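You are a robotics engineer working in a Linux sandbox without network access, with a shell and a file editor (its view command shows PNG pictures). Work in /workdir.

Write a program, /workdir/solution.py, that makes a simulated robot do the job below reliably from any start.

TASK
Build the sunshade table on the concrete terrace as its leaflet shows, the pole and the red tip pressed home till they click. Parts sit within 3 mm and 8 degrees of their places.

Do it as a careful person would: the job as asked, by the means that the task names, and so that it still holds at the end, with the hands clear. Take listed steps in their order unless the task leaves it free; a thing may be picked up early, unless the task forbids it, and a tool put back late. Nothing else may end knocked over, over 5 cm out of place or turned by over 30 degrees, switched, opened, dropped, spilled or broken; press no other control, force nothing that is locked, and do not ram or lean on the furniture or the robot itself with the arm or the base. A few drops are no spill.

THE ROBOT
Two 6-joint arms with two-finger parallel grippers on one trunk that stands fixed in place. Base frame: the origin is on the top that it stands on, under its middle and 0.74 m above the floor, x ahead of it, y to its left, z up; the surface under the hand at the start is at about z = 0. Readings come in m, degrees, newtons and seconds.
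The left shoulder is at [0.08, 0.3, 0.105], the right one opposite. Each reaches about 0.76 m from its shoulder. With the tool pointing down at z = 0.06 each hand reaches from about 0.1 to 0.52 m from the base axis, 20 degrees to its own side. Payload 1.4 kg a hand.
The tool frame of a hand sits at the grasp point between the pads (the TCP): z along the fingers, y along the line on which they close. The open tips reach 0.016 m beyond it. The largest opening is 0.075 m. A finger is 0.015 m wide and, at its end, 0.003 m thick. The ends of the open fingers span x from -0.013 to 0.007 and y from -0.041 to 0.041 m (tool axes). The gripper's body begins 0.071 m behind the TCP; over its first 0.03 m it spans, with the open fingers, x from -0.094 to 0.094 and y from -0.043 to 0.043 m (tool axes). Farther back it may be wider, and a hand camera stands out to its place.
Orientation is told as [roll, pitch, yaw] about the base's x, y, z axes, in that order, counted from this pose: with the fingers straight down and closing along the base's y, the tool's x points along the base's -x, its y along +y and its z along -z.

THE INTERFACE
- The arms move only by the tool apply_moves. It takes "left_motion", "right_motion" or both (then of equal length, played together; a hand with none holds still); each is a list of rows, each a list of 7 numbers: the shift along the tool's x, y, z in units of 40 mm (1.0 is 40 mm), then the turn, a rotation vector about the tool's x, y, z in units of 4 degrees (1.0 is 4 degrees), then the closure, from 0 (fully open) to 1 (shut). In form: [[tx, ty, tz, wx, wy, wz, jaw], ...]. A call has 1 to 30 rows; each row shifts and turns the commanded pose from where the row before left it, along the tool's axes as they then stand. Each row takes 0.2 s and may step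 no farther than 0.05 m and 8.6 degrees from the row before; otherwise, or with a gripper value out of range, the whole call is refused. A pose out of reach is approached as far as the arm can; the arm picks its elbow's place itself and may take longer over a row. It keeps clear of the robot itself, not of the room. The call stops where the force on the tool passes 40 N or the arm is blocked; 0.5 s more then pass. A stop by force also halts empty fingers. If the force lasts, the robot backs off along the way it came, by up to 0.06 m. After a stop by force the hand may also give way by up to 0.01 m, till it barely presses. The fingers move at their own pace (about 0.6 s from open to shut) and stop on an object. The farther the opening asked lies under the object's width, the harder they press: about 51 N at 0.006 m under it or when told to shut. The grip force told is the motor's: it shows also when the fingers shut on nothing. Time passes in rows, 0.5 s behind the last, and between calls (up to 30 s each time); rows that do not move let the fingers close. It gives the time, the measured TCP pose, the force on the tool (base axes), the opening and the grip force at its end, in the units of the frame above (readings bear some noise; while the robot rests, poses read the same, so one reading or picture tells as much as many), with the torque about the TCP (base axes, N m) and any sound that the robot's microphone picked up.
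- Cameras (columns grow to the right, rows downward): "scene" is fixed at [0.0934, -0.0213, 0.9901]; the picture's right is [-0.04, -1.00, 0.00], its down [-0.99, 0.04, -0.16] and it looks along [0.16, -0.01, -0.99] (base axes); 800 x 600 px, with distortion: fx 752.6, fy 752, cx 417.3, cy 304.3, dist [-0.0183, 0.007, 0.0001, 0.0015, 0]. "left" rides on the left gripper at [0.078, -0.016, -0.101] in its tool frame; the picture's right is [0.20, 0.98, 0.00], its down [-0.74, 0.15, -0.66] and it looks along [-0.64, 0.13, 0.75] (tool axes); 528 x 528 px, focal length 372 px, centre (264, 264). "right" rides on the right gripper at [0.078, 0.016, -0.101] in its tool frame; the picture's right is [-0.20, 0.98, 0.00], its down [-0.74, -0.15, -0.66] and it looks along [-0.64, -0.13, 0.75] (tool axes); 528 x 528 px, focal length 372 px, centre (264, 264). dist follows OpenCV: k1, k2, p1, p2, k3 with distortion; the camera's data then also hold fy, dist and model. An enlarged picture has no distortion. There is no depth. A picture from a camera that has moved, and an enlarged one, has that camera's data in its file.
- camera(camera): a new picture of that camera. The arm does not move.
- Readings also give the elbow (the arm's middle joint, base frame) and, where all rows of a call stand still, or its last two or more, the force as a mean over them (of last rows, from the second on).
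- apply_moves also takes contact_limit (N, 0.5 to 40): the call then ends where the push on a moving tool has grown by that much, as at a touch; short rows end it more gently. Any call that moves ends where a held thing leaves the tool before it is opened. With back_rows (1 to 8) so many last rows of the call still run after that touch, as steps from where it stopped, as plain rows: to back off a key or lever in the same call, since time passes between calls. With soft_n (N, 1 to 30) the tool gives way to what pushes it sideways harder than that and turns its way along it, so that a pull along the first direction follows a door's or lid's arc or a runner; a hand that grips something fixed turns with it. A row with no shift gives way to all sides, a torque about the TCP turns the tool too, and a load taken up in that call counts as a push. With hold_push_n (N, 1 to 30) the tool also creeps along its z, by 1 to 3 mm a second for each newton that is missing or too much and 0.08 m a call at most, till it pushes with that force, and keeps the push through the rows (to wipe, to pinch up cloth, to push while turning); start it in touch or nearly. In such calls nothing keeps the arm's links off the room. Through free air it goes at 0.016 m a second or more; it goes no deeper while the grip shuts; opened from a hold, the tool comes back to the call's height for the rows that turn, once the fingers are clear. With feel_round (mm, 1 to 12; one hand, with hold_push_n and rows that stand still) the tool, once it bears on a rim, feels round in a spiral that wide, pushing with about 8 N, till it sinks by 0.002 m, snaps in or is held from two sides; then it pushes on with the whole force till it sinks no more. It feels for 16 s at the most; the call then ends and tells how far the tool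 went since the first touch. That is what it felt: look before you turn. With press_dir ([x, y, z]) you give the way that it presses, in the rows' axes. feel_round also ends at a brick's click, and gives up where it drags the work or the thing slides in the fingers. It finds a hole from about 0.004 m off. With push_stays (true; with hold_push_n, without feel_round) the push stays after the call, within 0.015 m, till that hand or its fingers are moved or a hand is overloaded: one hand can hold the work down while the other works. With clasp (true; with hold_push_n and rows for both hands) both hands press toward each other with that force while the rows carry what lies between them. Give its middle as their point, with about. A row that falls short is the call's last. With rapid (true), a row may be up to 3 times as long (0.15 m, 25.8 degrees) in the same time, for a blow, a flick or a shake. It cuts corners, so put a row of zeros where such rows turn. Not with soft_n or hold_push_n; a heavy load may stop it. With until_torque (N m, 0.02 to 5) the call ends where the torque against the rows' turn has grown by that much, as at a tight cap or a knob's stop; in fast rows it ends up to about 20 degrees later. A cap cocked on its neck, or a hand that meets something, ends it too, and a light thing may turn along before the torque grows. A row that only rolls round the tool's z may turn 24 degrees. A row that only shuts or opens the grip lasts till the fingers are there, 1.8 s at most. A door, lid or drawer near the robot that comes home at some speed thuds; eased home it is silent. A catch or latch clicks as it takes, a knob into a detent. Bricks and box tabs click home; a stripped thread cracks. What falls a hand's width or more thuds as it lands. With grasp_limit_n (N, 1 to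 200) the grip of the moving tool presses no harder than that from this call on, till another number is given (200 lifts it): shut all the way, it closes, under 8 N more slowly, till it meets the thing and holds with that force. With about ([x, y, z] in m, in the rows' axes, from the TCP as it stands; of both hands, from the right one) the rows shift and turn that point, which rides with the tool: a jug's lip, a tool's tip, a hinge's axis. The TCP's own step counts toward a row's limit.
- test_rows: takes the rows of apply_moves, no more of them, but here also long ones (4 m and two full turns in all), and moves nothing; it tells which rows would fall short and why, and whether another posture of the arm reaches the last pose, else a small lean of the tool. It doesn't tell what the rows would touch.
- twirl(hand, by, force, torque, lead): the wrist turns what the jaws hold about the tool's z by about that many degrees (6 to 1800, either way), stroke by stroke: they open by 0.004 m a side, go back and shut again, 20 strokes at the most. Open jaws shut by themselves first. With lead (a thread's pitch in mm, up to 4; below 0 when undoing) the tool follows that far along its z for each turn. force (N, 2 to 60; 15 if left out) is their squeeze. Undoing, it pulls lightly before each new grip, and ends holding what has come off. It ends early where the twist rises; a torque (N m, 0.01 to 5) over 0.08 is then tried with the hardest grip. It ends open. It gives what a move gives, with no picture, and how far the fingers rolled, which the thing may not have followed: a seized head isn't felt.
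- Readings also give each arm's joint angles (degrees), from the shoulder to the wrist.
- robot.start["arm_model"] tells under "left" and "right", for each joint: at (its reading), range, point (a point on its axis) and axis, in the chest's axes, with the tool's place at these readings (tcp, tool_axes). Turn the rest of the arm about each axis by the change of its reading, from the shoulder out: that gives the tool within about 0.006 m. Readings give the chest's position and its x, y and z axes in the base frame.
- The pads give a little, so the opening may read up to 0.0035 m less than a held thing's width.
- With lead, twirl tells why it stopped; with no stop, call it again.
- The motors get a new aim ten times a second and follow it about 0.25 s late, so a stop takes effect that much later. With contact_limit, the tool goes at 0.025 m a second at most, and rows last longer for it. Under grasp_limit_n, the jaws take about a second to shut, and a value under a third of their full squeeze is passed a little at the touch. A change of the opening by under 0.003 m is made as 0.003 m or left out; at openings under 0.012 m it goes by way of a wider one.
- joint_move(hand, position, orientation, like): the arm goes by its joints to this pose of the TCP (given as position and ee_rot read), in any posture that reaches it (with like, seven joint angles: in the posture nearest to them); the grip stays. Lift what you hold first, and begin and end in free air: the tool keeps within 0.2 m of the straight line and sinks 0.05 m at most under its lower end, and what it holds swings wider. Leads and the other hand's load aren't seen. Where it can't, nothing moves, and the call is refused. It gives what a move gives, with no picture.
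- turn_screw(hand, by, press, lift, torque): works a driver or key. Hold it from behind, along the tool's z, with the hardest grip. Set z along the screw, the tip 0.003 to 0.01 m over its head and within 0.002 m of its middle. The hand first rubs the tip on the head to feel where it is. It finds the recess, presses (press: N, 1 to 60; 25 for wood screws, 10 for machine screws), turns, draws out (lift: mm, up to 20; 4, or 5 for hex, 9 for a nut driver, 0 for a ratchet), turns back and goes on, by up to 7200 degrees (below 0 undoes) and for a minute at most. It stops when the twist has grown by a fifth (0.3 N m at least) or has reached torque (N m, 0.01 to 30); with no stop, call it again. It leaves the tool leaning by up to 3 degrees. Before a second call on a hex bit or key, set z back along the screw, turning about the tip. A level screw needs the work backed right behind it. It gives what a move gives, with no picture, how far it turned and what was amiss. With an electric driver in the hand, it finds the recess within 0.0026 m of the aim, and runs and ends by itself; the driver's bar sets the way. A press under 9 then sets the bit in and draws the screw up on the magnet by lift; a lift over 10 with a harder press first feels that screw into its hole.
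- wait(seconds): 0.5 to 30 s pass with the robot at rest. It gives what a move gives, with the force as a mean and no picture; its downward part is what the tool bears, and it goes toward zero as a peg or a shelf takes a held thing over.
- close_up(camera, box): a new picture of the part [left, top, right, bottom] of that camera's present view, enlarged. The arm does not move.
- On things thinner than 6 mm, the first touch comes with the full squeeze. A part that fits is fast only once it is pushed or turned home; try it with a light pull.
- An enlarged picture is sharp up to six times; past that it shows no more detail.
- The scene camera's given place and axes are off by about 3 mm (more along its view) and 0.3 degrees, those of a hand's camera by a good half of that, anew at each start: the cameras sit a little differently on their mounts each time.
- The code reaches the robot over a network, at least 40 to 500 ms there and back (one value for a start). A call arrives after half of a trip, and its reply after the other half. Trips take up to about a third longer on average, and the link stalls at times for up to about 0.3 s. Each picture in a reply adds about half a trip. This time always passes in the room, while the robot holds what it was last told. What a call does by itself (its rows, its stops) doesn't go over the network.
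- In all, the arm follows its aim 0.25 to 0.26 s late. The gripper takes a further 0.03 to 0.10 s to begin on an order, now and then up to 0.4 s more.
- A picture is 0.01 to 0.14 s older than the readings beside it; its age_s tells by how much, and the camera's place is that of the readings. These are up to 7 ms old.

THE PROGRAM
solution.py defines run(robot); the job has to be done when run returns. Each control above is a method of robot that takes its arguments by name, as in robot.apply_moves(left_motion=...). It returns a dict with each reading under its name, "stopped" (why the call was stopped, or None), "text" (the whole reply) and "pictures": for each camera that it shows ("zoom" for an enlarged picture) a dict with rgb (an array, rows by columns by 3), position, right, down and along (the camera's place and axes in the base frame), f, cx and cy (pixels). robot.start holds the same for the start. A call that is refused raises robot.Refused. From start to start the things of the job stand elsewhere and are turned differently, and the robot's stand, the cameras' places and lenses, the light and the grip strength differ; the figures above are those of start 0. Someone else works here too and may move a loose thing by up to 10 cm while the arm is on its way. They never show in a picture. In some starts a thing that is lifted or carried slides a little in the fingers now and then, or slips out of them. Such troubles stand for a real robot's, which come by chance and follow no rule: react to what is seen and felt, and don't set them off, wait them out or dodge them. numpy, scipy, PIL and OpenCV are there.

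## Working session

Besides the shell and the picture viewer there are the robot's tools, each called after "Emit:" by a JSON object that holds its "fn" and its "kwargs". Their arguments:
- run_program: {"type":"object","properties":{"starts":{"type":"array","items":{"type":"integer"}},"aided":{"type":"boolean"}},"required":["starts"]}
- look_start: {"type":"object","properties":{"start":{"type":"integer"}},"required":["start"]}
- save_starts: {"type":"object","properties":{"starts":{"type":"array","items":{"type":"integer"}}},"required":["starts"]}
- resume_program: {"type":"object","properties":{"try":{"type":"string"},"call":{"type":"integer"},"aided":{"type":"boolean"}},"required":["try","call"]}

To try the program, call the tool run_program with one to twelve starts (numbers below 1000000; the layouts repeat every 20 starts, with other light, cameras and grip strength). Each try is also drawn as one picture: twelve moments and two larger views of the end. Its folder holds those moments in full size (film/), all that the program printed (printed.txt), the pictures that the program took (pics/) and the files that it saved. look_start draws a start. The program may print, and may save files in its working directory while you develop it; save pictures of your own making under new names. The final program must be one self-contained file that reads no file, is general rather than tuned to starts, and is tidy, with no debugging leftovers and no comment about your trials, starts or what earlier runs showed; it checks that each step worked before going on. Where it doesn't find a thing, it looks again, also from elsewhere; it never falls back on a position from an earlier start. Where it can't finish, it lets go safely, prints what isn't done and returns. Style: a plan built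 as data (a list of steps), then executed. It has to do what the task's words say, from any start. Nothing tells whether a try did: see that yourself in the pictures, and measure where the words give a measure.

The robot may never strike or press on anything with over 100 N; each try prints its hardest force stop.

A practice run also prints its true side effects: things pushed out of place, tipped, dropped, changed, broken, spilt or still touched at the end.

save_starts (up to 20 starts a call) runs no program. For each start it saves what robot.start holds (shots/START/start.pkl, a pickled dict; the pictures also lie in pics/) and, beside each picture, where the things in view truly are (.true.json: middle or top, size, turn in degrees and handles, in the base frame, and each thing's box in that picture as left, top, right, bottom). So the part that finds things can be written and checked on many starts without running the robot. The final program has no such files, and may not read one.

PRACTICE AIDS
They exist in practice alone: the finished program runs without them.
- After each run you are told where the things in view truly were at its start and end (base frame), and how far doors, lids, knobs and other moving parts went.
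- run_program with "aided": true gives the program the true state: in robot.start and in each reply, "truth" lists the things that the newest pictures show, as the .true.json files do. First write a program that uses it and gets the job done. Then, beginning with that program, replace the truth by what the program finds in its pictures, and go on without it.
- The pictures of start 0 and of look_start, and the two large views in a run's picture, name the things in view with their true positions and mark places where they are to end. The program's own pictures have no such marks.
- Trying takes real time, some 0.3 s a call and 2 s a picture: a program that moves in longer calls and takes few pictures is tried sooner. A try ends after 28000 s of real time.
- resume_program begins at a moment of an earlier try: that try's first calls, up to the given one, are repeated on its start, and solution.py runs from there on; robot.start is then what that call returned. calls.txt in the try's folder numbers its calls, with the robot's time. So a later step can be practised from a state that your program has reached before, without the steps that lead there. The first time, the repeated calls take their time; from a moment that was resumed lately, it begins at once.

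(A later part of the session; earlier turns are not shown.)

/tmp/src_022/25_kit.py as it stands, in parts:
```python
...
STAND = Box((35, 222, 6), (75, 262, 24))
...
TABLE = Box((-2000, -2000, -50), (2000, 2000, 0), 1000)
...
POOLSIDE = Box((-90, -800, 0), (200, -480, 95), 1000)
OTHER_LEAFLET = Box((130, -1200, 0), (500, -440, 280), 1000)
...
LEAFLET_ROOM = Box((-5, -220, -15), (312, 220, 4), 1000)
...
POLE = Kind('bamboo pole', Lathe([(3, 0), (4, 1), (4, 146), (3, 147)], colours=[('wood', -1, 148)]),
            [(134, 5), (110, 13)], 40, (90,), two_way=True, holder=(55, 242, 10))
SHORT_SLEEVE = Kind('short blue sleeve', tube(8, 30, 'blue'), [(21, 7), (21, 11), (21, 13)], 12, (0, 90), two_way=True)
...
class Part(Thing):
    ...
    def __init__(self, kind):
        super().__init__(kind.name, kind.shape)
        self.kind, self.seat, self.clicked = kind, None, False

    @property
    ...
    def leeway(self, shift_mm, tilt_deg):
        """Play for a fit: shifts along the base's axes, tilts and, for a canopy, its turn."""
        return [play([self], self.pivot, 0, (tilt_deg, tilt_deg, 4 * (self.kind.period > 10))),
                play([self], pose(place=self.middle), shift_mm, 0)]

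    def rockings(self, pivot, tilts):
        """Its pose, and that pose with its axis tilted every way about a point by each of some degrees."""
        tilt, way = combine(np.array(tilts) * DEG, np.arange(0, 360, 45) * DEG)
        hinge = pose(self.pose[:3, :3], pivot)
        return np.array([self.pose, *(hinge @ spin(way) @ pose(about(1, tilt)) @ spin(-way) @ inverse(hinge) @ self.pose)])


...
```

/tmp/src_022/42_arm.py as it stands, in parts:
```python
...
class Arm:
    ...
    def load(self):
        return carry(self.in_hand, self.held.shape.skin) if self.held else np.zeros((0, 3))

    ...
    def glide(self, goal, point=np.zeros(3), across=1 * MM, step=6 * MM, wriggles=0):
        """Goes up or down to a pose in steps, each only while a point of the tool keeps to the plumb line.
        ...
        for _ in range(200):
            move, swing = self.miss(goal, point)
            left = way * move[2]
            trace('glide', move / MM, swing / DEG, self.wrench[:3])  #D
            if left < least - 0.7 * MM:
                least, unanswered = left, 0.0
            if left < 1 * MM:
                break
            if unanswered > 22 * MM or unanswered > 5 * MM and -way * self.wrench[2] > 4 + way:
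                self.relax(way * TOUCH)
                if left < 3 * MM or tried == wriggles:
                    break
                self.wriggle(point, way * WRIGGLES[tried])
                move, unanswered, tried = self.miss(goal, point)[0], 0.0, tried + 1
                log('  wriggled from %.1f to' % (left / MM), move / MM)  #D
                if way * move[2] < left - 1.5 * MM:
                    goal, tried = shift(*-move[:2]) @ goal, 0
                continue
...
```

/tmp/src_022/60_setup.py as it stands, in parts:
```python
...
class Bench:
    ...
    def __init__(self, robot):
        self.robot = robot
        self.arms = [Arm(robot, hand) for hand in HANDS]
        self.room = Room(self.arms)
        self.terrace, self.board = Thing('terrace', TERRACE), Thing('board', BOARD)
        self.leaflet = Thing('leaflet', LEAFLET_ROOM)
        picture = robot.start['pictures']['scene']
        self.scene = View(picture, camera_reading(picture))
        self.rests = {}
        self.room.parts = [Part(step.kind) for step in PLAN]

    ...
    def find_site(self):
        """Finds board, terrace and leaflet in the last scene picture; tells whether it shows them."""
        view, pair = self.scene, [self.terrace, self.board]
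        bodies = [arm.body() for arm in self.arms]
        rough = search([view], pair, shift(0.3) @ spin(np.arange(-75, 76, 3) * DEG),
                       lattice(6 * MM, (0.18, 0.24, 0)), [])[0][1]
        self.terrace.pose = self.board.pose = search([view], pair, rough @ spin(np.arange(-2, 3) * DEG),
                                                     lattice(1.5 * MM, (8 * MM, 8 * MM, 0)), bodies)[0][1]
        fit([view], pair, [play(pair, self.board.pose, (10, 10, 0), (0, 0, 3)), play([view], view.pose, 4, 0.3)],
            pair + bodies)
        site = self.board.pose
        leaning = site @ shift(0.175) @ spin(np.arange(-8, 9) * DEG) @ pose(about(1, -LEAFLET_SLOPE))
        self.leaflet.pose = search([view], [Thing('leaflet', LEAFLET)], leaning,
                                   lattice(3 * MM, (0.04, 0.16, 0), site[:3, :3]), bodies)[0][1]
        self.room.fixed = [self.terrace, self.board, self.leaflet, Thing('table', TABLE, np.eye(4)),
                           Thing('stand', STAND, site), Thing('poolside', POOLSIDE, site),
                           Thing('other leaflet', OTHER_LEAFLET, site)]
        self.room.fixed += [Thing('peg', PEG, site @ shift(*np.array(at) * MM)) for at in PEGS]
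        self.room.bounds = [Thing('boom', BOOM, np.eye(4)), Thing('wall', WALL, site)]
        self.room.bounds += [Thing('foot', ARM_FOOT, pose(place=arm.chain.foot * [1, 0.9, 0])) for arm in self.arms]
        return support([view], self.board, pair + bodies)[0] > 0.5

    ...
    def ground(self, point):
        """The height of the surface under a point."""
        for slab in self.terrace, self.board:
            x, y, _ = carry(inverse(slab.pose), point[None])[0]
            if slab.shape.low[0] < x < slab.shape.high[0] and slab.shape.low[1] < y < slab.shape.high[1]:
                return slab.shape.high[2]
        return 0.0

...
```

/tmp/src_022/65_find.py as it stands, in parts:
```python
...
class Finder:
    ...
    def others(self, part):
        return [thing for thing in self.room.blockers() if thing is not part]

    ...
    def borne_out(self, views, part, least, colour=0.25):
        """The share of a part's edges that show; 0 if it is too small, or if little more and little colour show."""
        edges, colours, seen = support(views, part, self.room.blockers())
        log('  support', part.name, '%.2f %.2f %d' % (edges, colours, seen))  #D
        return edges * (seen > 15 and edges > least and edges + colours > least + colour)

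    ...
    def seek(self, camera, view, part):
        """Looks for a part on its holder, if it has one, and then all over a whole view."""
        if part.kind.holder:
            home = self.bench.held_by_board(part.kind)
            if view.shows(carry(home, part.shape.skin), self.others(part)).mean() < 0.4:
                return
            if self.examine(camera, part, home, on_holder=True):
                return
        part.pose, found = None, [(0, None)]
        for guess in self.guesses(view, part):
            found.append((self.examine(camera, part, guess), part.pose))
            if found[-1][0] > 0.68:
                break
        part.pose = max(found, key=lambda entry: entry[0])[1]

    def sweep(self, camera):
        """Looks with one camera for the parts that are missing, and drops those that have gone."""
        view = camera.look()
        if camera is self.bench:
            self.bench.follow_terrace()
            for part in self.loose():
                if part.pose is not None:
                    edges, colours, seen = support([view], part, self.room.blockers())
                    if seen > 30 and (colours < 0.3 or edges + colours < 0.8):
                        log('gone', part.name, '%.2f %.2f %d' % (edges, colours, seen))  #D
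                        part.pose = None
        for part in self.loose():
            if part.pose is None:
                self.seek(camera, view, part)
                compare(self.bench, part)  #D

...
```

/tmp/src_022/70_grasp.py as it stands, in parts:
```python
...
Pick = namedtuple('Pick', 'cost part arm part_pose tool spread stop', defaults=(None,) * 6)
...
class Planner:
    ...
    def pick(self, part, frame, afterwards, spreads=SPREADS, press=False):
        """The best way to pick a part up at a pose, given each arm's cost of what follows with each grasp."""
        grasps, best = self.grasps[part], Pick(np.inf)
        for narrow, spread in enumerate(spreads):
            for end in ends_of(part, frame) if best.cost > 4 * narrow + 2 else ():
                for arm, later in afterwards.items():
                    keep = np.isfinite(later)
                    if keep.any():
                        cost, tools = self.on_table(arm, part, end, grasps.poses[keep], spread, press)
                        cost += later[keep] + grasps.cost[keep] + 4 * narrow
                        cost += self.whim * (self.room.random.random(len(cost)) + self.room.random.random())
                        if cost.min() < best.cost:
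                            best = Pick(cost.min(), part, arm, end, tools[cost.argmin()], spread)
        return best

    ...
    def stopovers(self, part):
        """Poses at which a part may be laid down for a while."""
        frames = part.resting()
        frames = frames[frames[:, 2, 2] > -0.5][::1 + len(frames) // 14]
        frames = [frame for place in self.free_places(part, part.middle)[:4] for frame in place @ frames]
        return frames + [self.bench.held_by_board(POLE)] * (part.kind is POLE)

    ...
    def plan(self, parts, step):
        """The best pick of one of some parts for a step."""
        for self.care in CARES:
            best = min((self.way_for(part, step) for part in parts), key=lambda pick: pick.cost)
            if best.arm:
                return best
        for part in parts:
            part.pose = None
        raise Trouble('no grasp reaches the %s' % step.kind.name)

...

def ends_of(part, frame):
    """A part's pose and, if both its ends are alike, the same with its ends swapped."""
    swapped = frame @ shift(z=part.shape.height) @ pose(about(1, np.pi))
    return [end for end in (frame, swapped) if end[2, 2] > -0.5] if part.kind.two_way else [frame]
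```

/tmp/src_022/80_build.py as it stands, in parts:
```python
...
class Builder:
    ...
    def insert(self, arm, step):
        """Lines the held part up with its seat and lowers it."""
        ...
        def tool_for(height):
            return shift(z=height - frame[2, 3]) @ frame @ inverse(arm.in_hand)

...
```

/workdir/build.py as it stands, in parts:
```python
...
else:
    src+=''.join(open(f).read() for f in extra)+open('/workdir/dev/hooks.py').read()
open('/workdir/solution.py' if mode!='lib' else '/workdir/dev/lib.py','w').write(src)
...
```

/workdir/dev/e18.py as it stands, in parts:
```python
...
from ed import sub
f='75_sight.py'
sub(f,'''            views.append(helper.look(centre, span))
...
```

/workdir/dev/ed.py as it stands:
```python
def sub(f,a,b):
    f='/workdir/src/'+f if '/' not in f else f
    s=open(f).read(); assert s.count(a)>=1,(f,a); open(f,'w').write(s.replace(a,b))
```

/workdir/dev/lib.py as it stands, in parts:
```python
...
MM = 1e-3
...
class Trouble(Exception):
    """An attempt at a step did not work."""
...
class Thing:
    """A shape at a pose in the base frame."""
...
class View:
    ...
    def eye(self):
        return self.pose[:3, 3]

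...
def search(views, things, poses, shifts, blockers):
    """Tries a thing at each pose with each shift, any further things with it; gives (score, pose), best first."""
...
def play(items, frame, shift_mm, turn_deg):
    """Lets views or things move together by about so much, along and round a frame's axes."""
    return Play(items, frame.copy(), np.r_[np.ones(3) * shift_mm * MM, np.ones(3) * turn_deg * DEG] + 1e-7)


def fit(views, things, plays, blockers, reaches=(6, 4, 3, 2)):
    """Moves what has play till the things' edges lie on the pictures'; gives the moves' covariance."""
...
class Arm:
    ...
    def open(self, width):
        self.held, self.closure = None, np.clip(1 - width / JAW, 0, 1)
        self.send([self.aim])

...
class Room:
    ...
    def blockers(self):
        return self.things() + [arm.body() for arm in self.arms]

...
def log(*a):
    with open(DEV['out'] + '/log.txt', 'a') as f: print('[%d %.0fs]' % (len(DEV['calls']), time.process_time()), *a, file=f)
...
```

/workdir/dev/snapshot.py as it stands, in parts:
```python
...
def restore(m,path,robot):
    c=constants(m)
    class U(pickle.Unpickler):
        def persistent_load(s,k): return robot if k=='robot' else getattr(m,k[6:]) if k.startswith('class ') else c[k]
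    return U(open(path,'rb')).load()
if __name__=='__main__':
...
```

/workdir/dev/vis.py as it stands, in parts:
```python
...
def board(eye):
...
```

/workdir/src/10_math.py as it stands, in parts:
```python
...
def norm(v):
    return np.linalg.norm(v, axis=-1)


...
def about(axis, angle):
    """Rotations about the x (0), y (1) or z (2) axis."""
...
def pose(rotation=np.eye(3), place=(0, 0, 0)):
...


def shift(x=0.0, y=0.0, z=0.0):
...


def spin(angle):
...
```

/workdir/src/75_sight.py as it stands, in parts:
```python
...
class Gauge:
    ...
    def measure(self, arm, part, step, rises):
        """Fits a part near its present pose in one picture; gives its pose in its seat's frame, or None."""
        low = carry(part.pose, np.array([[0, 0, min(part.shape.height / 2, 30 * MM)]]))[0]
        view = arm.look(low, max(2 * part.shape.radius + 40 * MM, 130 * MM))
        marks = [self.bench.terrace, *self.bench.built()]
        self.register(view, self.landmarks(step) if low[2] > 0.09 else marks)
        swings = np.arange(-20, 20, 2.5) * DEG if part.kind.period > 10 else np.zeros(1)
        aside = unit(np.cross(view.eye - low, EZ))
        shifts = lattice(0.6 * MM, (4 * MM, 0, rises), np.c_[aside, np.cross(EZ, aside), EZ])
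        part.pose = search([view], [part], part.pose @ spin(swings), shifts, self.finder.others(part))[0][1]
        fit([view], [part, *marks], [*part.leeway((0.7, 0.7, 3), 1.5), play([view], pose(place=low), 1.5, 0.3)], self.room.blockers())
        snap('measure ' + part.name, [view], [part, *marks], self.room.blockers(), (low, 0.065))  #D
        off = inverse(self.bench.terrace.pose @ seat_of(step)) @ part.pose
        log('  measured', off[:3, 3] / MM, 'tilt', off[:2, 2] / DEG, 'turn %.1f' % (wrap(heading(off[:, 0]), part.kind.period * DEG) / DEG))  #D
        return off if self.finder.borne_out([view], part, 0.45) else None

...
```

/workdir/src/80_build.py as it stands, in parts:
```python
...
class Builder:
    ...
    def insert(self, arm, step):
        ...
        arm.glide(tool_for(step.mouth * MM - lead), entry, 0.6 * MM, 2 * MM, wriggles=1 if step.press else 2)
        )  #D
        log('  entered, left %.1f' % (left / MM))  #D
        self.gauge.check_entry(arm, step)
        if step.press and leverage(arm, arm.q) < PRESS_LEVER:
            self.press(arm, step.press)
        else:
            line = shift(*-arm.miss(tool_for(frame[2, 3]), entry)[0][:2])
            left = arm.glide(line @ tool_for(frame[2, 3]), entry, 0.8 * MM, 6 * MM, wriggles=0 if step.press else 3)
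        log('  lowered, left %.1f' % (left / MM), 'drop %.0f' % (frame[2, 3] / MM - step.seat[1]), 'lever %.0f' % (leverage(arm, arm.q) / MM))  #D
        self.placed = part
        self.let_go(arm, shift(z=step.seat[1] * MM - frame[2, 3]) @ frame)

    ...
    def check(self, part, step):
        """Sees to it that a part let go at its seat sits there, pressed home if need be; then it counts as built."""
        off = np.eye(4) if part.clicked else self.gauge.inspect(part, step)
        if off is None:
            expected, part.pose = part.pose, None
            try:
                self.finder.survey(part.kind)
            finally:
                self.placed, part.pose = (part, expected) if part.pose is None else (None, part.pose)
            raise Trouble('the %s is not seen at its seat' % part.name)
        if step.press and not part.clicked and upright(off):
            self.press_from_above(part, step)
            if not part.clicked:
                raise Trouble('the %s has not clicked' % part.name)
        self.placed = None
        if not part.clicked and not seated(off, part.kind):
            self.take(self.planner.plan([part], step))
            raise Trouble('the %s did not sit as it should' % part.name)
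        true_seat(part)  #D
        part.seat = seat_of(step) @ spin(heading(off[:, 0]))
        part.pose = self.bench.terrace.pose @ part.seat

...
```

View /workdir/view/a.png

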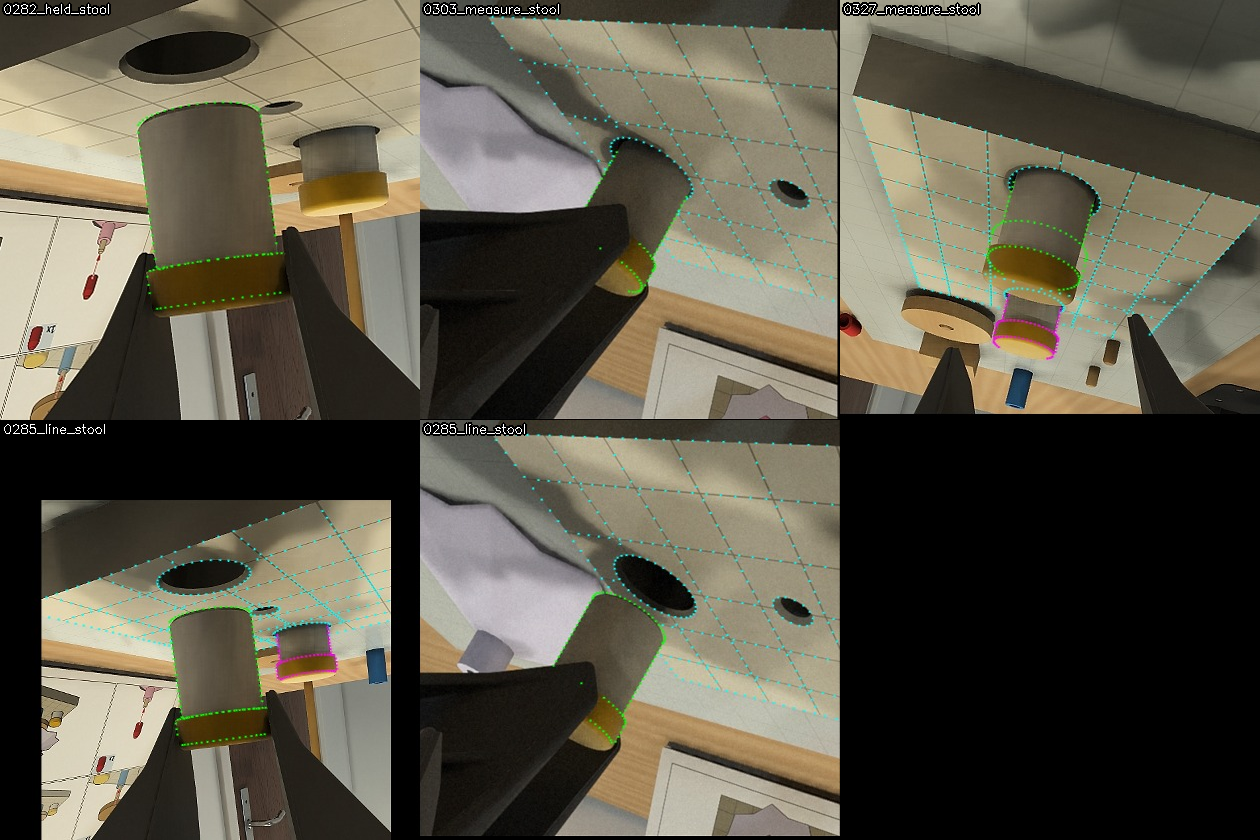

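```bash
cd /workdir && python3 - <<'EOF'
import glob,re,collections
import numpy as np
D=collections.defaultdict(list)
for f in sorted(glob.glob('runs/02[012]_*/log.txt')):
    L=open(f).read().splitlines()
    for i,l in enumerate(L):
        if ' measured ' in l and 'TEXT' not in l and 'TROUBLE' not in l and i+1<len(L) and 'support' in L[i+1]:
            m=re.search(r'support (.*) (\d\.\d\d) (\d\.\d\d) (\d+)',L[i+1])
            kind='entry' if 'entered' in L[i-1] else 'final'
            D[kind,m[1]].append(float(m[2]))
            if float(m[2])<0.66: print(f[5:-8],kind,l[:90],'|',L[i+1].split('support')[1],'|',L[i+2][:110] if i+2<len(L) else '')
for k,v in sorted(D.items()): print(k,len(v),np.round(np.percentile(v,[0,5,25,50]),2))
EOF
cat /tmp/s1.txt /tmp/s2.txt | grep runs/
```

```text
020_start1 final [753 172s]   measured [-0.1 -0.1  6.2] tilt [-0.1 -1.2] turn 0.2 |  red tip 0.53 0.40 31 | [753 173s]   entered, left 2.6
020_start1 final [782 177s]   measured [ 0.2  1.  -1.6] tilt [ 0.4 -0.2] turn -0.0 |  red tip 0.25 0.00 77 | [783 180s] TEXT ["left joints allow a turn about the tool's z of: [180.0, -60.0]"] None
020_start1 final [784 180s]   measured [-3.6 -0.2 -2. ] tilt [-0. -0.] turn -0.0 |  red tip 0.37 0.03 61 | [785 182s] TEXT ["left joints allow a turn about the tool's z of: [100.0, -140.0]"] None
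020_start1 final [786 183s]   measured [-1.2  0.8 -0.8] tilt [ 0.1 -0. ] turn -0.0 |  red tip 0.46 0.01 69 | [787 183s] TEXT ["left joints allow a turn about the tool's z of: [110.0, -110.0]"] None
020_start10 final [805 163s]   measured [-0.   0.3 -0.5] tilt [-0.2 -0. ] turn -0.1 |  small canopy 0.62 1.00 122 | [805 163s]   TRUE small canopy [  0.   2. 132.] {'yaw': 75.0, 'tilt': 0} terrace [ 360. -106.   15.] {'yaw': -
020_start11 final [978 246s]   measured [-3.   0.6  2.5] tilt [ 0.2 -0.5] turn -0.2 |  red tip 0.55 0.64 40 | [978 246s]   entered, left 1.6
020_start13 final [121 55s]   measured [ 0.1 -0.6  4.7] tilt [-0.1  0.3] turn 0.2 |  stool 0.65 0.81 56 | [121 55s]   entered, left -1.1
020_start13 final [617 136s]   measured [-0.3 -0.1 -0.2] tilt [0.1 0.1] turn -0.2 |  large canopy 0.63 1.00 146 | [617 136s]   TRUE large canopy [  1.   2. 109.] {'yaw': 30.0, 'tilt': 0} terrace [330. -80.  15.] {'yaw': -90.
020_start4 final [694 162s]   measured [-0.5  1.  20.2] tilt [ 0.3 -0.5] turn 1.1 |  small canopy 0.62 0.84 89 | [694 162s]   entered, left 0.1
020_start7 final [569 128s]   measured [0.1 0.  0.1] tilt [0.3 0.2] turn -0.1 |  large canopy 0.59 0.87 165 | [569 128s]   TRUE large canopy [  0.  -1. 109.] {'yaw': -50.0, 'tilt': 0} terrace [230.  20.  15.] {'yaw': -90
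020_start7 final [680 140s]   measured [-0.5 -0.8 -0.5] tilt [ 0.8 -0.7] turn -0.4 |  small canopy 0.61 1.00 123 | [680 140s]   TRUE small canopy [  0.   1. 132.] {'yaw': 109.0, 'tilt': 0} terrace [229.  20.  15.] {'yaw': -90
020_start9 final [728 169s]   measured [-0.3  0.2 34.5] tilt [0.7 0.1] turn -1.0 |  large canopy 0.63 0.94 116 | [728 169s]   entered, left -0.0
021_start1 final [237 85s]   measured [0.1 0.2 6.5] tilt [0.5 0.4] turn -0.2 |  stool 0.55 0.69 39 | [237 85s]   entered, left 0.1
021_start1 final [575 152s]   measured [-0.1  0.1 -0.4] tilt [-0.5  0.3] turn -0.6 |  large canopy 0.65 1.00 118 | [575 152s]   TRUE large canopy [  2.  -1. 109.] {'yaw': -51.0, 'tilt': 0} terrace [330. -30.  15.] {'yaw': -90
021_start12 final [276 96s]   measured [ 3.1 -1.7  5. ] tilt [-0.4 -0.1] turn 0.1 |  bamboo pole 0.30 0.64 119 | [276 96s]   entered, left -2.0
021_start12 final [682 164s]   measured [ 0.1  0.6 -0.5] tilt [ 0.5 -0.9] turn 0.7 |  small canopy 0.64 1.00 124 | [682 164s]   TRUE small canopy [  1.   1. 132.] {'yaw': 31.0, 'tilt': 0} terrace [330. -80.  15.] {'yaw': -90.
021_start12 final [805 187s]   measured [ 0.6 -0.5  5.7] tilt [ 1.5 -0.9] turn 0.1 |  red tip 0.64 0.43 32 | [805 187s]   entered, left 1.4
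021_start14 final [655 142s]   measured [ 3.1 -0.7 37.3] tilt [-0.6  0.3] turn -1.8 |  large canopy 0.33 0.74 96 | [655 142s]   entered, left -0.1
021_start14 final [995 222s]   measured [-0.2 -2.7 25.5] tilt [ 0.8 -5. ] turn -0.2 |  red tip 0.46 0.00 77 | [998 224s]   measured [ 1.7 -1.2 17. ] tilt [ 1.  -5.3] turn -0.2
021_start14 final [998 224s]   measured [ 1.7 -1.2 17. ] tilt [ 1.  -5.3] turn -0.2 |  red tip 0.33 0.00 77 | [1001 227s]   measured [-2.3 -3.2 12.5] tilt [ 0.9 -5.3] turn -0.2
021_start14 final [1001 227s]   measured [-2.3 -3.2 12.5] tilt [ 0.9 -5.3] turn -0.2 |  red tip 0.24 0.00 77 | [1006 227s] terrace [-0.  0.  0.] -0.0 deg 1.00 247
021_start18 final [611 153s]   measured [-0.3  0.7 -0.4] tilt [ 0.3 -0.3] turn 0.5 |  large canopy 0.65 0.97 157 | [611 153s]   TRUE large canopy [  2.  -2. 109.] {'yaw': -50.0, 'tilt': 0} terrace [329. -80.  15.] {'yaw': -90
021_start18 final [834 207s]   measured [-2.5 -2.2 -1.9] tilt [ 0.5 -1. ] turn 0.1 |  red tip 0.58 0.19 23 | [834 207s]   entered, left 2.7
021_start18 final [998 237s]   measured [ 0.3 -1.   4.4] tilt [-0.7 -0.5] turn -0.0 |  red tip 0.49 0.87 48 | [998 237s]   entered, left 1.0
021_start18 final [1021 243s]   measured [ 0.9  3.  -1.8] tilt [0.1 0.1] turn 0.0 |  red tip 0.35 0.00 50 | [1025 246s]   measured [ 0.8  2.8 -1.6] tilt [-0.   0.3] turn 0.0
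021_start18 final [1025 246s]   measured [ 0.8  2.8 -1.6] tilt [-0.   0.3] turn 0.0 |  red tip 0.25 0.01 65 | [1028 249s]   measured [ 2.   2.  -8.7] tilt [0.2 0.5] turn 0.0
021_start18 final [1028 249s]   measured [ 2.   2.  -8.7] tilt [0.2 0.5] turn 0.0 |  red tip 0.27 0.38 60 | [1033 250s] terrace [0.1 0.6 0. ] -0.0 deg 0.97 250
021_start2 final [703 199s]   measured [-0.   0.2 -0.5] tilt [ 0.  -0.3] turn 0.2 |  small canopy 0.63 1.00 123 | [703 199s]   TRUE small canopy [  0.   2. 132.] {'yaw': 70.0, 'tilt': 0} terrace [280. -30.  15.] {'yaw': -90.
021_start5 final [281 146s]   measured [-0.   0.1  6.5] tilt [ 0.4 -0.2] turn 0.3 |  stool 0.65 0.75 52 | [281 146s]   entered, left -0.6
021_start5 final [780 243s]   measured [ 0.   0.4 34.8] tilt [-1.  -0.1] turn -0.3 |  large canopy 0.65 0.93 89 | [780 243s]   entered, left -1.3
021_start6 final [404 101s]   measured [-1.1  0.8 15.4] tilt [-0.5  1.6] turn -0.1 |  bamboo pole 0.30 0.16 138 | [404 101s]   entered, left 0.9
021_start6 final [423 104s]   measured [0.9 1.8 7.9] tilt [0.2 0.4] turn -0.0 |  bamboo pole 0.43 0.23 89 | [425 105s]   measured [-0.   0.5 -1.8] tilt [-0.1  0.1] turn 0.0
021_start6 final [425 105s]   measured [-0.   0.5 -1.8] tilt [-0.1  0.1] turn 0.0 |  bamboo pole 0.35 0.44 120 | [427 106s]   measured [ 0.4 -1.  -0. ] tilt [ 0.1 -0.1] turn -0.0
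021_start6 final [427 106s]   measured [ 0.4 -1.  -0. ] tilt [ 0.1 -0.1] turn -0.0 |  bamboo pole 0.28 0.42 115 | [432 108s] terrace [0.4 0.  0. ] 0.0 deg 0.95 440
021_start6 final [507 227s]   measured [ 2.6 -3.1 -1.8] tilt [ 0.3 -0.4] turn -0.0 |  bamboo pole 0.22 0.29 114 | [509 230s]   measured [ 0.9  3.2 -0. ] tilt [0.1 0.2] turn -0.0
021_start6 final [509 230s]   measured [ 0.9  3.2 -0. ] tilt [0.1 0.2] turn -0.0 |  bamboo pole 0.28 0.58 88 | [511 232s]   measured [ 1.  -3.8  2.4] tilt [-0.1 -0.1] turn -0.0
021_start6 final [511 232s]   measured [ 1.  -3.8  2.4] tilt [-0.1 -0.1] turn -0.0 |  bamboo pole 0.34 0.54 129 | [514 232s] terrace [ 0. -0.  0.] -0.0 deg 0.94 440
021_start6 final [586 351s]   measured [ 0.5 -2.5  0. ] tilt [-0.2  0.2] turn -0.0 |  bamboo pole 0.43 0.64 112 | [589 353s]   measured [-0.2 -1.1 -6.6] tilt [0.3 0.4] turn -0.0
021_start6 final [589 353s]   measured [-0.2 -1.1 -6.6] tilt [0.3 0.4] turn -0.0 |  bamboo pole 0.37 0.38 98 | [592 355s]   measured [ 2.2 -2.3  1.2] tilt [-0.2  0.2] turn -0.0
021_start6 final [592 355s]   measured [ 2.2 -2.3  1.2] tilt [-0.2  0.2] turn -0.0 |  bamboo pole 0.14 0.38 118 | [595 356s] terrace [ 0. -0.  0.] -0.0 deg 0.94 440
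021_start6 final [665 467s]   measured [ 0.8 -2.7 -3. ] tilt [ 0.  -0.1] turn -0.0 |  bamboo pole 0.36 0.38 104 | [668 469s]   measured [  0.5   1.8 -14.4] tilt [0.1 0.1] turn -0.0
021_start6 final [668 469s]   measured [  0.5   1.8 -14.4] tilt [0.1 0.1] turn -0.0 |  bamboo pole 0.41 0.44 90 | [670 470s]   measured [-1.9 -2.9  1.2] tilt [0.4 0.7] turn -0.0
021_start6 final [670 470s]   measured [-1.9 -2.9  1.2] tilt [0.4 0.7] turn -0.0 |  bamboo pole 0.19 0.39 101 | [674 471s] terrace [-0. -0.  0.] -0.0 deg 0.94 440
021_start6 final [746 586s]   measured [ 1.2 -2.2 -7.2] tilt [ 0.2 -0.3] turn -0.0 |  bamboo pole 0.29 0.34 108 | [748 588s]   measured [-0.3  3.6  6. ] tilt [-0.2  0.4] turn -0.0
021_start6 final [748 588s]   measured [-0.3  3.6  6. ] tilt [-0.2  0.4] turn -0.0 |  bamboo pole 0.26 0.42 116 | [751 589s]   measured [1.6 2.8 4.2] tilt [0.1 0.3] turn -0.0
021_start6 final [751 589s]   measured [1.6 2.8 4.2] tilt [0.1 0.3] turn -0.0 |  bamboo pole 0.55 0.23 100 | [751 590s] plan bamboo pole left 5.9
021_start8 final [643 182s]   measured [-0.  -0.2 -0.8] tilt [0.7 0.3] turn -1.5 |  small canopy 0.61 0.99 84 | [643 182s]   TRUE small canopy [ -1.   0. 132.] {'yaw': -130.0, 'tilt': 0} terrace [330.  70.  15.] {'yaw': -9
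022_start15 entry [1128 275s]   measured [ 0.6 -1.1 18.4] tilt [-0.2  0.1] turn 1.9 |  small canopy 0.65 1.00 43 | [1132 275s]   lowered, left 0.5 drop -0 lever 49
022_start6 final [327 110s]   measured [-0.   0.2  0.9] tilt [-0.1  0.5] turn 0.0 |  stool 0.48 0.74 89 | [327 110s]   TRUE stool [  1. -46.  35.] {'yaw': -9.0, 'tilt': 9} terrace [230.  21.  15.] {'yaw': -90.0, 'til
('entry', 'bamboo pole') 2 [0.99 0.99 0.99 1.  ]
('entry', 'large canopy') 2 [0.87 0.87 0.88 0.88]
('entry', 'long pink sleeve') 2 [0.99 0.99 0.99 1.  ]
('entry', 'red tip') 1 [0.85 0.85 0.85 0.85]
('entry', 'round table top') 2 [1. 1. 1. 1.]
('entry', 'short blue sleeve') 2 [0.98 0.98 0.98 0.98]
('entry', 'small canopy') 2 [0.65 0.66 0.71 0.78]
('entry', 'stool') 13 [0.75 0.77 0.8  0.86]
('final', 'bamboo pole') 40 [0.14 0.22 0.35 0.98]
('final', 'large canopy') 42 [0.33 0.63 0.67 0.71]
('final', 'long pink sleeve') 40 [0.77 0.85 0.9  0.97]
('final', 'red tip') 41 [0.24 0.25 0.53 0.72]
('final', 'round table top') 42 [0.85 0.91 0.94 0.98]
('final', 'short blue sleeve') 44 [0.83 0.87 0.91 0.95]
('final', 'small canopy') 38 [0.61 0.62 0.69 0.79]
('final', 'stool') 108 [0.48 0.68 0.78 0.88]
runs/022_start15 1352
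```

```bash
cd /workdir && cat > dev/e19.py <<'EOF'
import sys;sys.path.insert(0,'/workdir/dev')
from ed import sub
sub('42_arm.py','''            if unanswered > 22 * MM or unanswered > 5 * MM and -way * self.wrench[2] > 4 + way:
''','''            resistance = -way * self.wrench[2] - way
            if unanswered > 22 * MM or resistance > (4 if unanswered > 5 * MM else 8):
''')
sub('80_build.py','''            left = arm.glide(line @ tool_for(frame[2, 3]), entry, 0.8 * MM, 6 * MM, wriggles=0 if step.press else 3)
''','''            stride = (6 if step.on_pole else 2) * MM
            left = arm.glide(line @ tool_for(frame[2, 3]), entry, 0.8 * MM, stride, wriggles=0 if step.press else 3)
''')
sub('75_sight.py','''        part.pose = search([view], [part], part.pose @ spin(swings), shifts, self.finder.others(part))[0][1]
        fit([view], [part, *marks], [*part.leeway((0.7, 0.7, 3), 1.5), play([view], pose(place=low), 1.5, 0.3)], self.room.blockers())
''','''        fits = []
        for tilts, handicap in ((), 0), ((4, 8, 12), 0.1):
            frames = part.rockings(part.pose[:3, 3], tilts) if tilts else part.pose @ spin(swings)
            part.pose = search([view], [part], frames, shifts, self.finder.others(part))[0][1]
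            plays = [*part.leeway((0.7, 0.7, 3), 1.5), play([view], pose(place=low), 1.5, 0.3)]
            fit([view], [part, *marks], plays, self.room.blockers())
            fits.append((self.finder.borne_out([view], part, 0.55) - handicap, part.pose))
            if fits[-1][0] > 0.7:
                break
        merit, part.pose = max(fits, key=lambda entry: entry[0])
''')
sub('75_sight.py','''return off if self.finder.borne_out([view], part, 0.45) else None''','''return off if merit > 0 else None''')
# the pole has a top end
sub('25_kit.py','''40, (90,), two_way=True, holder=(55, 242, 10))''','''40, (90, 0), holder=(55, 242, 10))''')
sub('25_kit.py','''        self.kind, self.seat, self.clicked = kind, None, False
''','''        self.kind, self.seat, self.clicked, self.last_foot = kind, None, False, np.zeros(3)

    def lose(self):
        self.pose, self.last_foot = None, self.pose[:3, 3]

    def ends(self, frame):
        """A pose, and the same with its ends swapped; neither if it would stand on its head."""
        swapped = frame @ shift(z=self.shape.height) @ pose(about(1, np.pi))
        return [end for end in (frame, swapped) if end[2, 2] > -0.5]
''')
s=open('/workdir/src/70_grasp.py').read()
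s=s[:s.index('\n\ndef ends_of')]
open('/workdir/src/70_grasp.py','w').write(s)
sub('70_grasp.py','''        grasps, best = self.grasps[part], Pick(np.inf)
        for narrow, spread in enumerate(spreads):
            for end in ends_of(part, frame) if''','''        grasps, best = self.grasps[part], Pick(np.inf)
        ends = part.ends(frame) if part.kind.two_way else [frame]
        for narrow, spread in enumerate(spreads):
            for end in ends if''')
sub('70_grasp.py','''        for part in parts:
            part.pose = None
''','''        for part in parts:
            part.lose()
''')
sub('70_grasp.py','''        frames = frames[frames[:, 2, 2] > -0.5][::1 + len(frames) // 14]
''','''        frames = frames[frames[:, 2, 2] < 0.5 if part.kind is POLE else frames[:, 2, 2] > -0.5][::1 + len(frames) // 14]
''')
sub('80_build.py','''            part.pose = None
            raise Trouble('the %s is no longer''','''            part.lose()
            raise Trouble('the %s is no longer''')
sub('80_build.py','''                part.pose = None
                arm.open(20''','''                part.lose()
                arm.open(20''')
sub('80_build.py','''            expected, part.pose = part.pose, None
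''','''            expected = part.pose
            part.lose()
''')
sub('65_find.py','''                        part.pose = None
''','''                        part.lose()
''')
sub('65_find.py','''        part.pose = max(found, key=lambda entry: entry[0])[1]

    def sweep''','''        part.pose = max(found, key=lambda entry: entry[0])[1]
        if part.kind is POLE and part.pose is not None:  # its ends look alike, but it topples away from its foot
            part.pose = min(part.ends(part.pose), key=lambda end: norm(end[:3, 3] - part.last_foot))

    def sweep''')
sub('60_setup.py','''        self.leaflet = Thing('leaflet', LEAFLET_ROOM)
''','''        self.leaflet, self.stand = Thing('leaflet', LEAFLET_ROOM), Thing('stand', STAND)
''')
sub('60_setup.py','''        site = self.board.pose
''','''        site = self.stand.pose = self.board.pose
''')
sub('60_setup.py','''[self.terrace, self.board, self.leaflet, Thing('table', TABLE, np.eye(4)),
                           Thing('stand', STAND, site), Thing('poolside', POOLSIDE, site),
                           Thing('other leaflet', OTHER_LEAFLET, site)]''','''[self.terrace, self.board, self.leaflet, self.stand, Thing('table', TABLE, np.eye(4)),
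                           Thing('poolside', POOLSIDE, site), Thing('other leaflet', OTHER_LEAFLET, site)]''')
sub('60_setup.py','''for slab in self.terrace, self.board:
            x, y''','''for slab in self.terrace, self.stand, self.board:
            x, y''')
# old snapshots lack the new fields
sub('/workdir/dev/snapshot.py','''    return U(open(path,'rb')).load()''','''    out=U(open(path,'rb')).load();b=out[0].bench
    if not hasattr(b,'stand'): b.stand=[t for t in b.room.fixed if t.name=='stand'][0]
    for p in b.room.parts: p.last_foot=getattr(p,'last_foot',np.zeros(3))
    return out''')
EOF
python3 dev/e19.py; python3 build.py lib; grep -n "pose = None\|pose, .* = None\|None, " src/*.py | cut -c1-160; cat /tmp/s1.txt /tmp/s2.txt | grep runs/; cat dev/t33.py
```

```text
lib 2201 lines
src/10_math.py:56:    return points @ np.swapaxes(frame[..., :3, :3], -1, -2) + frame[..., None, :3, 3]
src/25_kit.py:83:        self.kind, self.seat, self.clicked, self.last_foot = kind, None, False, np.zeros(3)
src/25_kit.py:86:        self.pose, self.last_foot = None, self.pose[:3, 3]
src/30_vision.py:13:            self.rgb = cv2.undistort(self.rgb, lens, np.array(picture['dist']), None, ideal)
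src/30_vision.py:71:            small = cv2.resize(self.tone, None, fx=1 / shrink, fy=1 / shrink, interpolation=cv2.INTER_AREA)
src/30_vision.py:88:        tone = sum(cv2.remap(self.tone, (line + k * aside).astype('f4'), None, cv2.INTER_LINEAR,
src/42_arm.py:40:        self.held, self.in_hand, self.clicked = None, None, False
src/42_arm.py:103:    def look(self, point=None, span=None):
src/42_arm.py:246:        self.held, self.closure = None, np.clip(1 - width / JAW, 0, 1)
src/50_room.py:24:    def gap(self, arm, q, width=None, load=None, skip=(), close=(), partner=None):
src/50_room.py:32:        reach = ((low + high)[None, None] / 2, norm(high - low) / 2 + 80 * MM)
src/50_room.py:106:    squares = ((centres ** 2).sum(-1)[..., None] + (others ** 2).sum(-1)[..., None, :]
src/60_setup.py:18:    def look(self, point=None, span=None):
src/65_find.py:130:        part.pose, found = None, [(0, None)]
src/70_grasp.py:103:        cost = self.strain(arm, part, seat, tools, rises, 12 * MM)[-len(drops):] + drops[:, None, None] / (12 * MM)
src/70_grasp.py:107:            cost += 4 * (unit(carry(grasps, arm.mount[None, :3, 3]))[..., 2] > 0.85)
src/75_sight.py:101:            blockers = [b for b in self.room.things() if b is not thing and b.gap(point[None, None], 0, limit=1) < 0.2]
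src/80_build.py:161:                self.placed, part.pose = (part, expected) if part.pose is None else (None, part.pose)
runs/022_start15 1352
"""survey on snapshots: close-ups are the recorded ones that cover the point, else cut from the whole picture"""
import sys,glob,os,time;sys.path.insert(0,'dev')
import lib,snapshot
from lib import *
from replay import *
DEV['out']='view'
if not os.environ.get('SNAP'): lib.snap=lambda *a:None
def job(run,f,rp):
    i=int(os.path.basename(f)[:4]);b,_=snapshot.restore(lib,f,rp)
    j=next(k for k in range(i,len(rp.calls)) if rp.calls[k][0]=='camera' and rp.calls[k][1]['camera']=='scene')
    for k in range(i,j):
        if rp.calls[k][0]=='apply_moves':
            for a in b.room.arms: a.drift=np.eye(4);a.note(tool_reading(rp.calls[k][2],a.hand))
    DEV['calls'][:]=[(0,0,{})]*j+[rp.calls[j]];DEV['ter']=None
    zooms=[];k=j+1
    while rp.calls[k][0]=='close_up': zooms.append(rp.calls[k]);k+=1
    whole=decode(rp.calls[j][2])['pictures']['scene']
    def photo(robot,camera,w,point,span):
        if point is None: return whole
        px=w.pixels(point);half=max(w.size[0]/12,.5*span*w.focal/norm(point-w.eye))
        for z in zooms:
            l,t,r,bo=z[1]['box']
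            if abs(px-[(l+r)/2,(t+bo)/2]).max()<.3*half and .7<(bo-t)/2/half<1.5: return decode(z[2])['pictures']['zoom']
        v=View(whole,w.pose);s=300/half;o=px-[half*4/3,half];print('      (cut)')
        return dict(rgb=cv2.warpAffine(v.rgb,np.array([[s,0,-o[0]*s],[0,s,-o[1]*s]]),(800,600),flags=cv2.INTER_CUBIC),f=v.focal*s,cx=(v.centre[0]-o[0])*s+.5,cy=(v.centre[1]-o[1])*s+.5)
    lib.photograph=photo
    for p in b.finder.loose():
        if os.environ.get('LOSE','-') in p.name: p.pose=None
    t=time.time();print('==',run,i);b.finder.sweep(b.bench);print('%.0f s'%(time.time()-t))
for run in sys.argv[1:]:
    run,_,at=run.partition(':');rp=Replay(run)
    job(run,sorted(glob.glob(run+'/state/*%s_attempt.pkl'%at))[0],rp)
```

```bash
cd /workdir && cp /tmp/src_022/60_setup.py src/60_setup.py && python3 - <<'EOF'
import sys;sys.path.insert(0,'/workdir/dev')
from ed import sub
sub('/workdir/dev/snapshot.py',"    if not hasattr(b,'stand'): b.stand=[t for t in b.room.fixed if t.name=='stand'][0]\n","")
EOF
python3 build.py lib; pkill -f "snapshot.py runs/022_start0"; (time python3 dev/t32.py runs/021_start{1,2,5,6,8,12,14,15,17,18,19} runs/020_start{1,9,11} runs/022_start15) > /tmp/l1.txt 2>&1 &
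sleep 500; cat /tmp/l1.txt | grep -E '<<<<|Error|real|views [2-4]'; wc -l /tmp/l1.txt; cat /tmp/s1.txt | grep runs/
```

```text
lib 2202 lines
/021_start1 537 large canopy prior 0.3 fit 0.5 true 1 err [-1.9  1.8 -1.2] views 2  <<<<
/021_start1 606 small canopy prior 0.4 fit 0.6 true 0 err [0.6 1.5 0.1] views 2  
/021_start2 435 round table top prior 0.0 fit 0.5 true 0 err [-0.3 -0.9 -0.6] views 2  
/021_start2 586 large canopy prior 0.2 fit 0.5 true 1 err [-1.3  1.4 -1.3] views 2  
/021_start2 667 small canopy prior 0.4 fit 0.6 true 0 err [ 0.  -0.6 -0.2] views 2  
/021_start5 148 stool prior 0.3 fit 2.7 true 2 err [-0.1 -0.  -2. ] views 1  <<<<
/021_start5 314 bamboo pole prior 0.4 fit 4.8 true 5 err [ 1.6 -2.   0.4] views 2 wants another view <<<<
/021_start5 377 bamboo pole prior 0.5 fit 0.2 true 0 err [ 0.3 -0.9  0.3] views 2  
/021_start5 706 large canopy prior 0.3 fit 0.4 true 1 err [-2.1  1.5 -0.6] views 2  <<<<
/021_start5 822 small canopy prior 0.3 fit 0.3 true 0 err [-0.5  1.9 -1.2] views 2  <<<<
/021_start5 942 red tip prior 0.4 fit 1.4 true 0 err [ 0.6  0.8 -0.4] views 2  
/021_start8 362 round table top prior 0.6 fit 0.7 true 1 err [-1.4 -0.8 -0.2] views 2  
/021_start8 511 large canopy prior 0.3 fit 0.5 true 0 err [ 0.5  2.3 -0.7] views 2  <<<<
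021_start12 244 bamboo pole prior 0.1 fit 3.3 true 3 err [-0.1  0.4 -1.8] views 1  <<<<
021_start12 577 large canopy prior 0.3 fit 0.8 true 1 err [ 2.4  0.1 -0.1] views 2  <<<<
021_start14 400 round table top prior 0.7 fit 1.5 true 1 err [-0.   0.1 -1.6] views 2  
021_start14 602 large canopy prior 0.4 fit 0.5 true 1 err [ 0.   0.9 -0.6] views 2  
021_start14 723 large canopy prior 0.3 fit 0.4 true 1 err [-0.1  2.4  0. ] views 2  <<<<
021_start14 792 small canopy prior 0.1 fit 0.4 true 1 err [-0.2  1.4 -0.1] views 2  
021_start14 979 red tip prior 0.9 fit 3.0 true 5 err [-0.2 -0.2  0.3] views 1  <<<<
021_start17 561 round table top prior 0.7 fit 1.1 true 1 err [ 0.1 -0.8 -0.7] views 2  
021_start17 653 long pink sleeve prior 0.1 fit 0.4 true 5 err [ 4.4  5.6 -3.3] views 1 wants another view <<<<
021_start17 731 large canopy prior 0.1 fit 0.6 true 1 err [-2.1  1.4 -1.6] views 2  <<<<
021_start18 399 round table top prior 0.7 fit 0.6 true 1 err [0.2 0.1 0. ] views 2  
021_start18 483 long pink sleeve prior 0.1 fit 1.5 true 2 err [-0.4 -0.4 -1.5] views 2  
021_start18 572 large canopy prior 0.7 fit 0.5 true 0 err [-1.8  1.5 -0.3] views 2  
021_start18 635 small canopy prior 0.3 fit 0.7 true 0 err [ 1.   1.5 -0.1] views 2  
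021_start18 773 red tip prior 0.5 fit 1.3 true 5 err [-0.2  0.7 -0.4] views 1  <<<<
021_start19 491 round table top prior 0.1 fit 0.3 true 0 err [-0.   0.6 -0.3] views 2  
021_start19 650 large canopy prior 0.3 fit 0.2 true 0 err [-1.2  2.2 -0.1] views 2  <<<<
021_start19 719 small canopy prior 0.5 fit 0.1 true 0 err [1.  0.2 0.2] views 2  
/020_start1 328 short blue sleeve prior 0.8 fit 0.9 true 1 err [ 0.7 -2.1 -4.9] views 2 wants another view <<<<
/020_start1 534 large canopy prior 0.1 fit 0.5 true 0 err [-1.   1.3 -0.3] views 2  
/020_start1 636 small canopy prior 0.3 fit 0.8 true 1 err [0.6 0.1 0.1] views 2  
/020_start1 711 red tip prior 0.5 fit 1.5 true 7 err [ 0.2  0.4 -0.3] views 1  <<<<
/020_start1 868 red tip prior 0.6 fit 2.5 true 6 err [-0.1  0.4 -0.5] views 1  <<<<
/020_start9 341 short blue sleeve prior 0.1 fit 0.0 true 0 err [-0.3 -0.1  0.1] views 4 the short blue sleeve and its seat are not seen from two sides 
/020_start9 364 short blue sleeve prior 0.0 fit 0.2 true 0 err [-0.6  0.2 -0.3] views 4 the short blue sleeve and its seat are not seen from two sides 
/020_start9 423 short blue sleeve prior 0.1 fit 0.2 true 0 err [-0.  -0.8  0.5] views 3  
/020_start9 531 round table top prior 0.3 fit 0.2 true 1 err [-0.8  0.6 -0.2] views 2  
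/020_start9 695 large canopy prior 0.6 fit 0.5 true 0 err [ 1.  -2.2 -1.4] views 2  <<<<
/020_start9 765 small canopy prior 0.3 fit 0.4 true 0 err [0.6 1.5 0.5] views 2  
/020_start9 893 red tip prior 0.5 fit 3.4 true 6 err [ 0.3  0.  -0.7] views 1  <<<<
020_start11 213 stool prior 0.2 fit 5.9 true 2 err [-2.5  0.7 -1.7] views 1  <<<<
020_start11 421 short blue sleeve prior 0.2 fit 1.4 true 2 err [-0.4 -0.4 -0.5] views 4 the short blue sleeve and its seat are not seen from two sides 
020_start11 448 short blue sleeve prior 0.1 fit 0.9 true 1 err [-0.8  0.3 -0.2] views 3  
020_start11 550 round table top prior 0.5 fit 2.1 true 2 err [ 0.3 -0.4  0.2] views 2  
020_start11 699 large canopy prior 0.3 fit 0.1 true 0 err [2.1 0.3 0.1] views 2  <<<<
020_start11 762 small canopy prior 0.0 fit 0.6 true 1 err [-0.9  1.7 -0. ] views 2  
020_start11 892 red tip prior 0.6 fit 2.1 true 1 err [ 0.1 -1.8  0.2] views 1  <<<<
020_start11 990 red tip prior 0.1 fit 13.2 true 16 err [-0.3 -1.1 -0.2] views 1  <<<<
022_start15 991 large canopy prior 0.2 fit 0.3 true 0 err [-0.2  1.1 -1.3] views 2  
022_start15 1105 small canopy prior 0.1 fit 0.7 true 0 err [-0.2 -0.8 -0.1] views 2  
real	3m33.491s
141 /tmp/l1.txt
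runs/022_start15 1352
```

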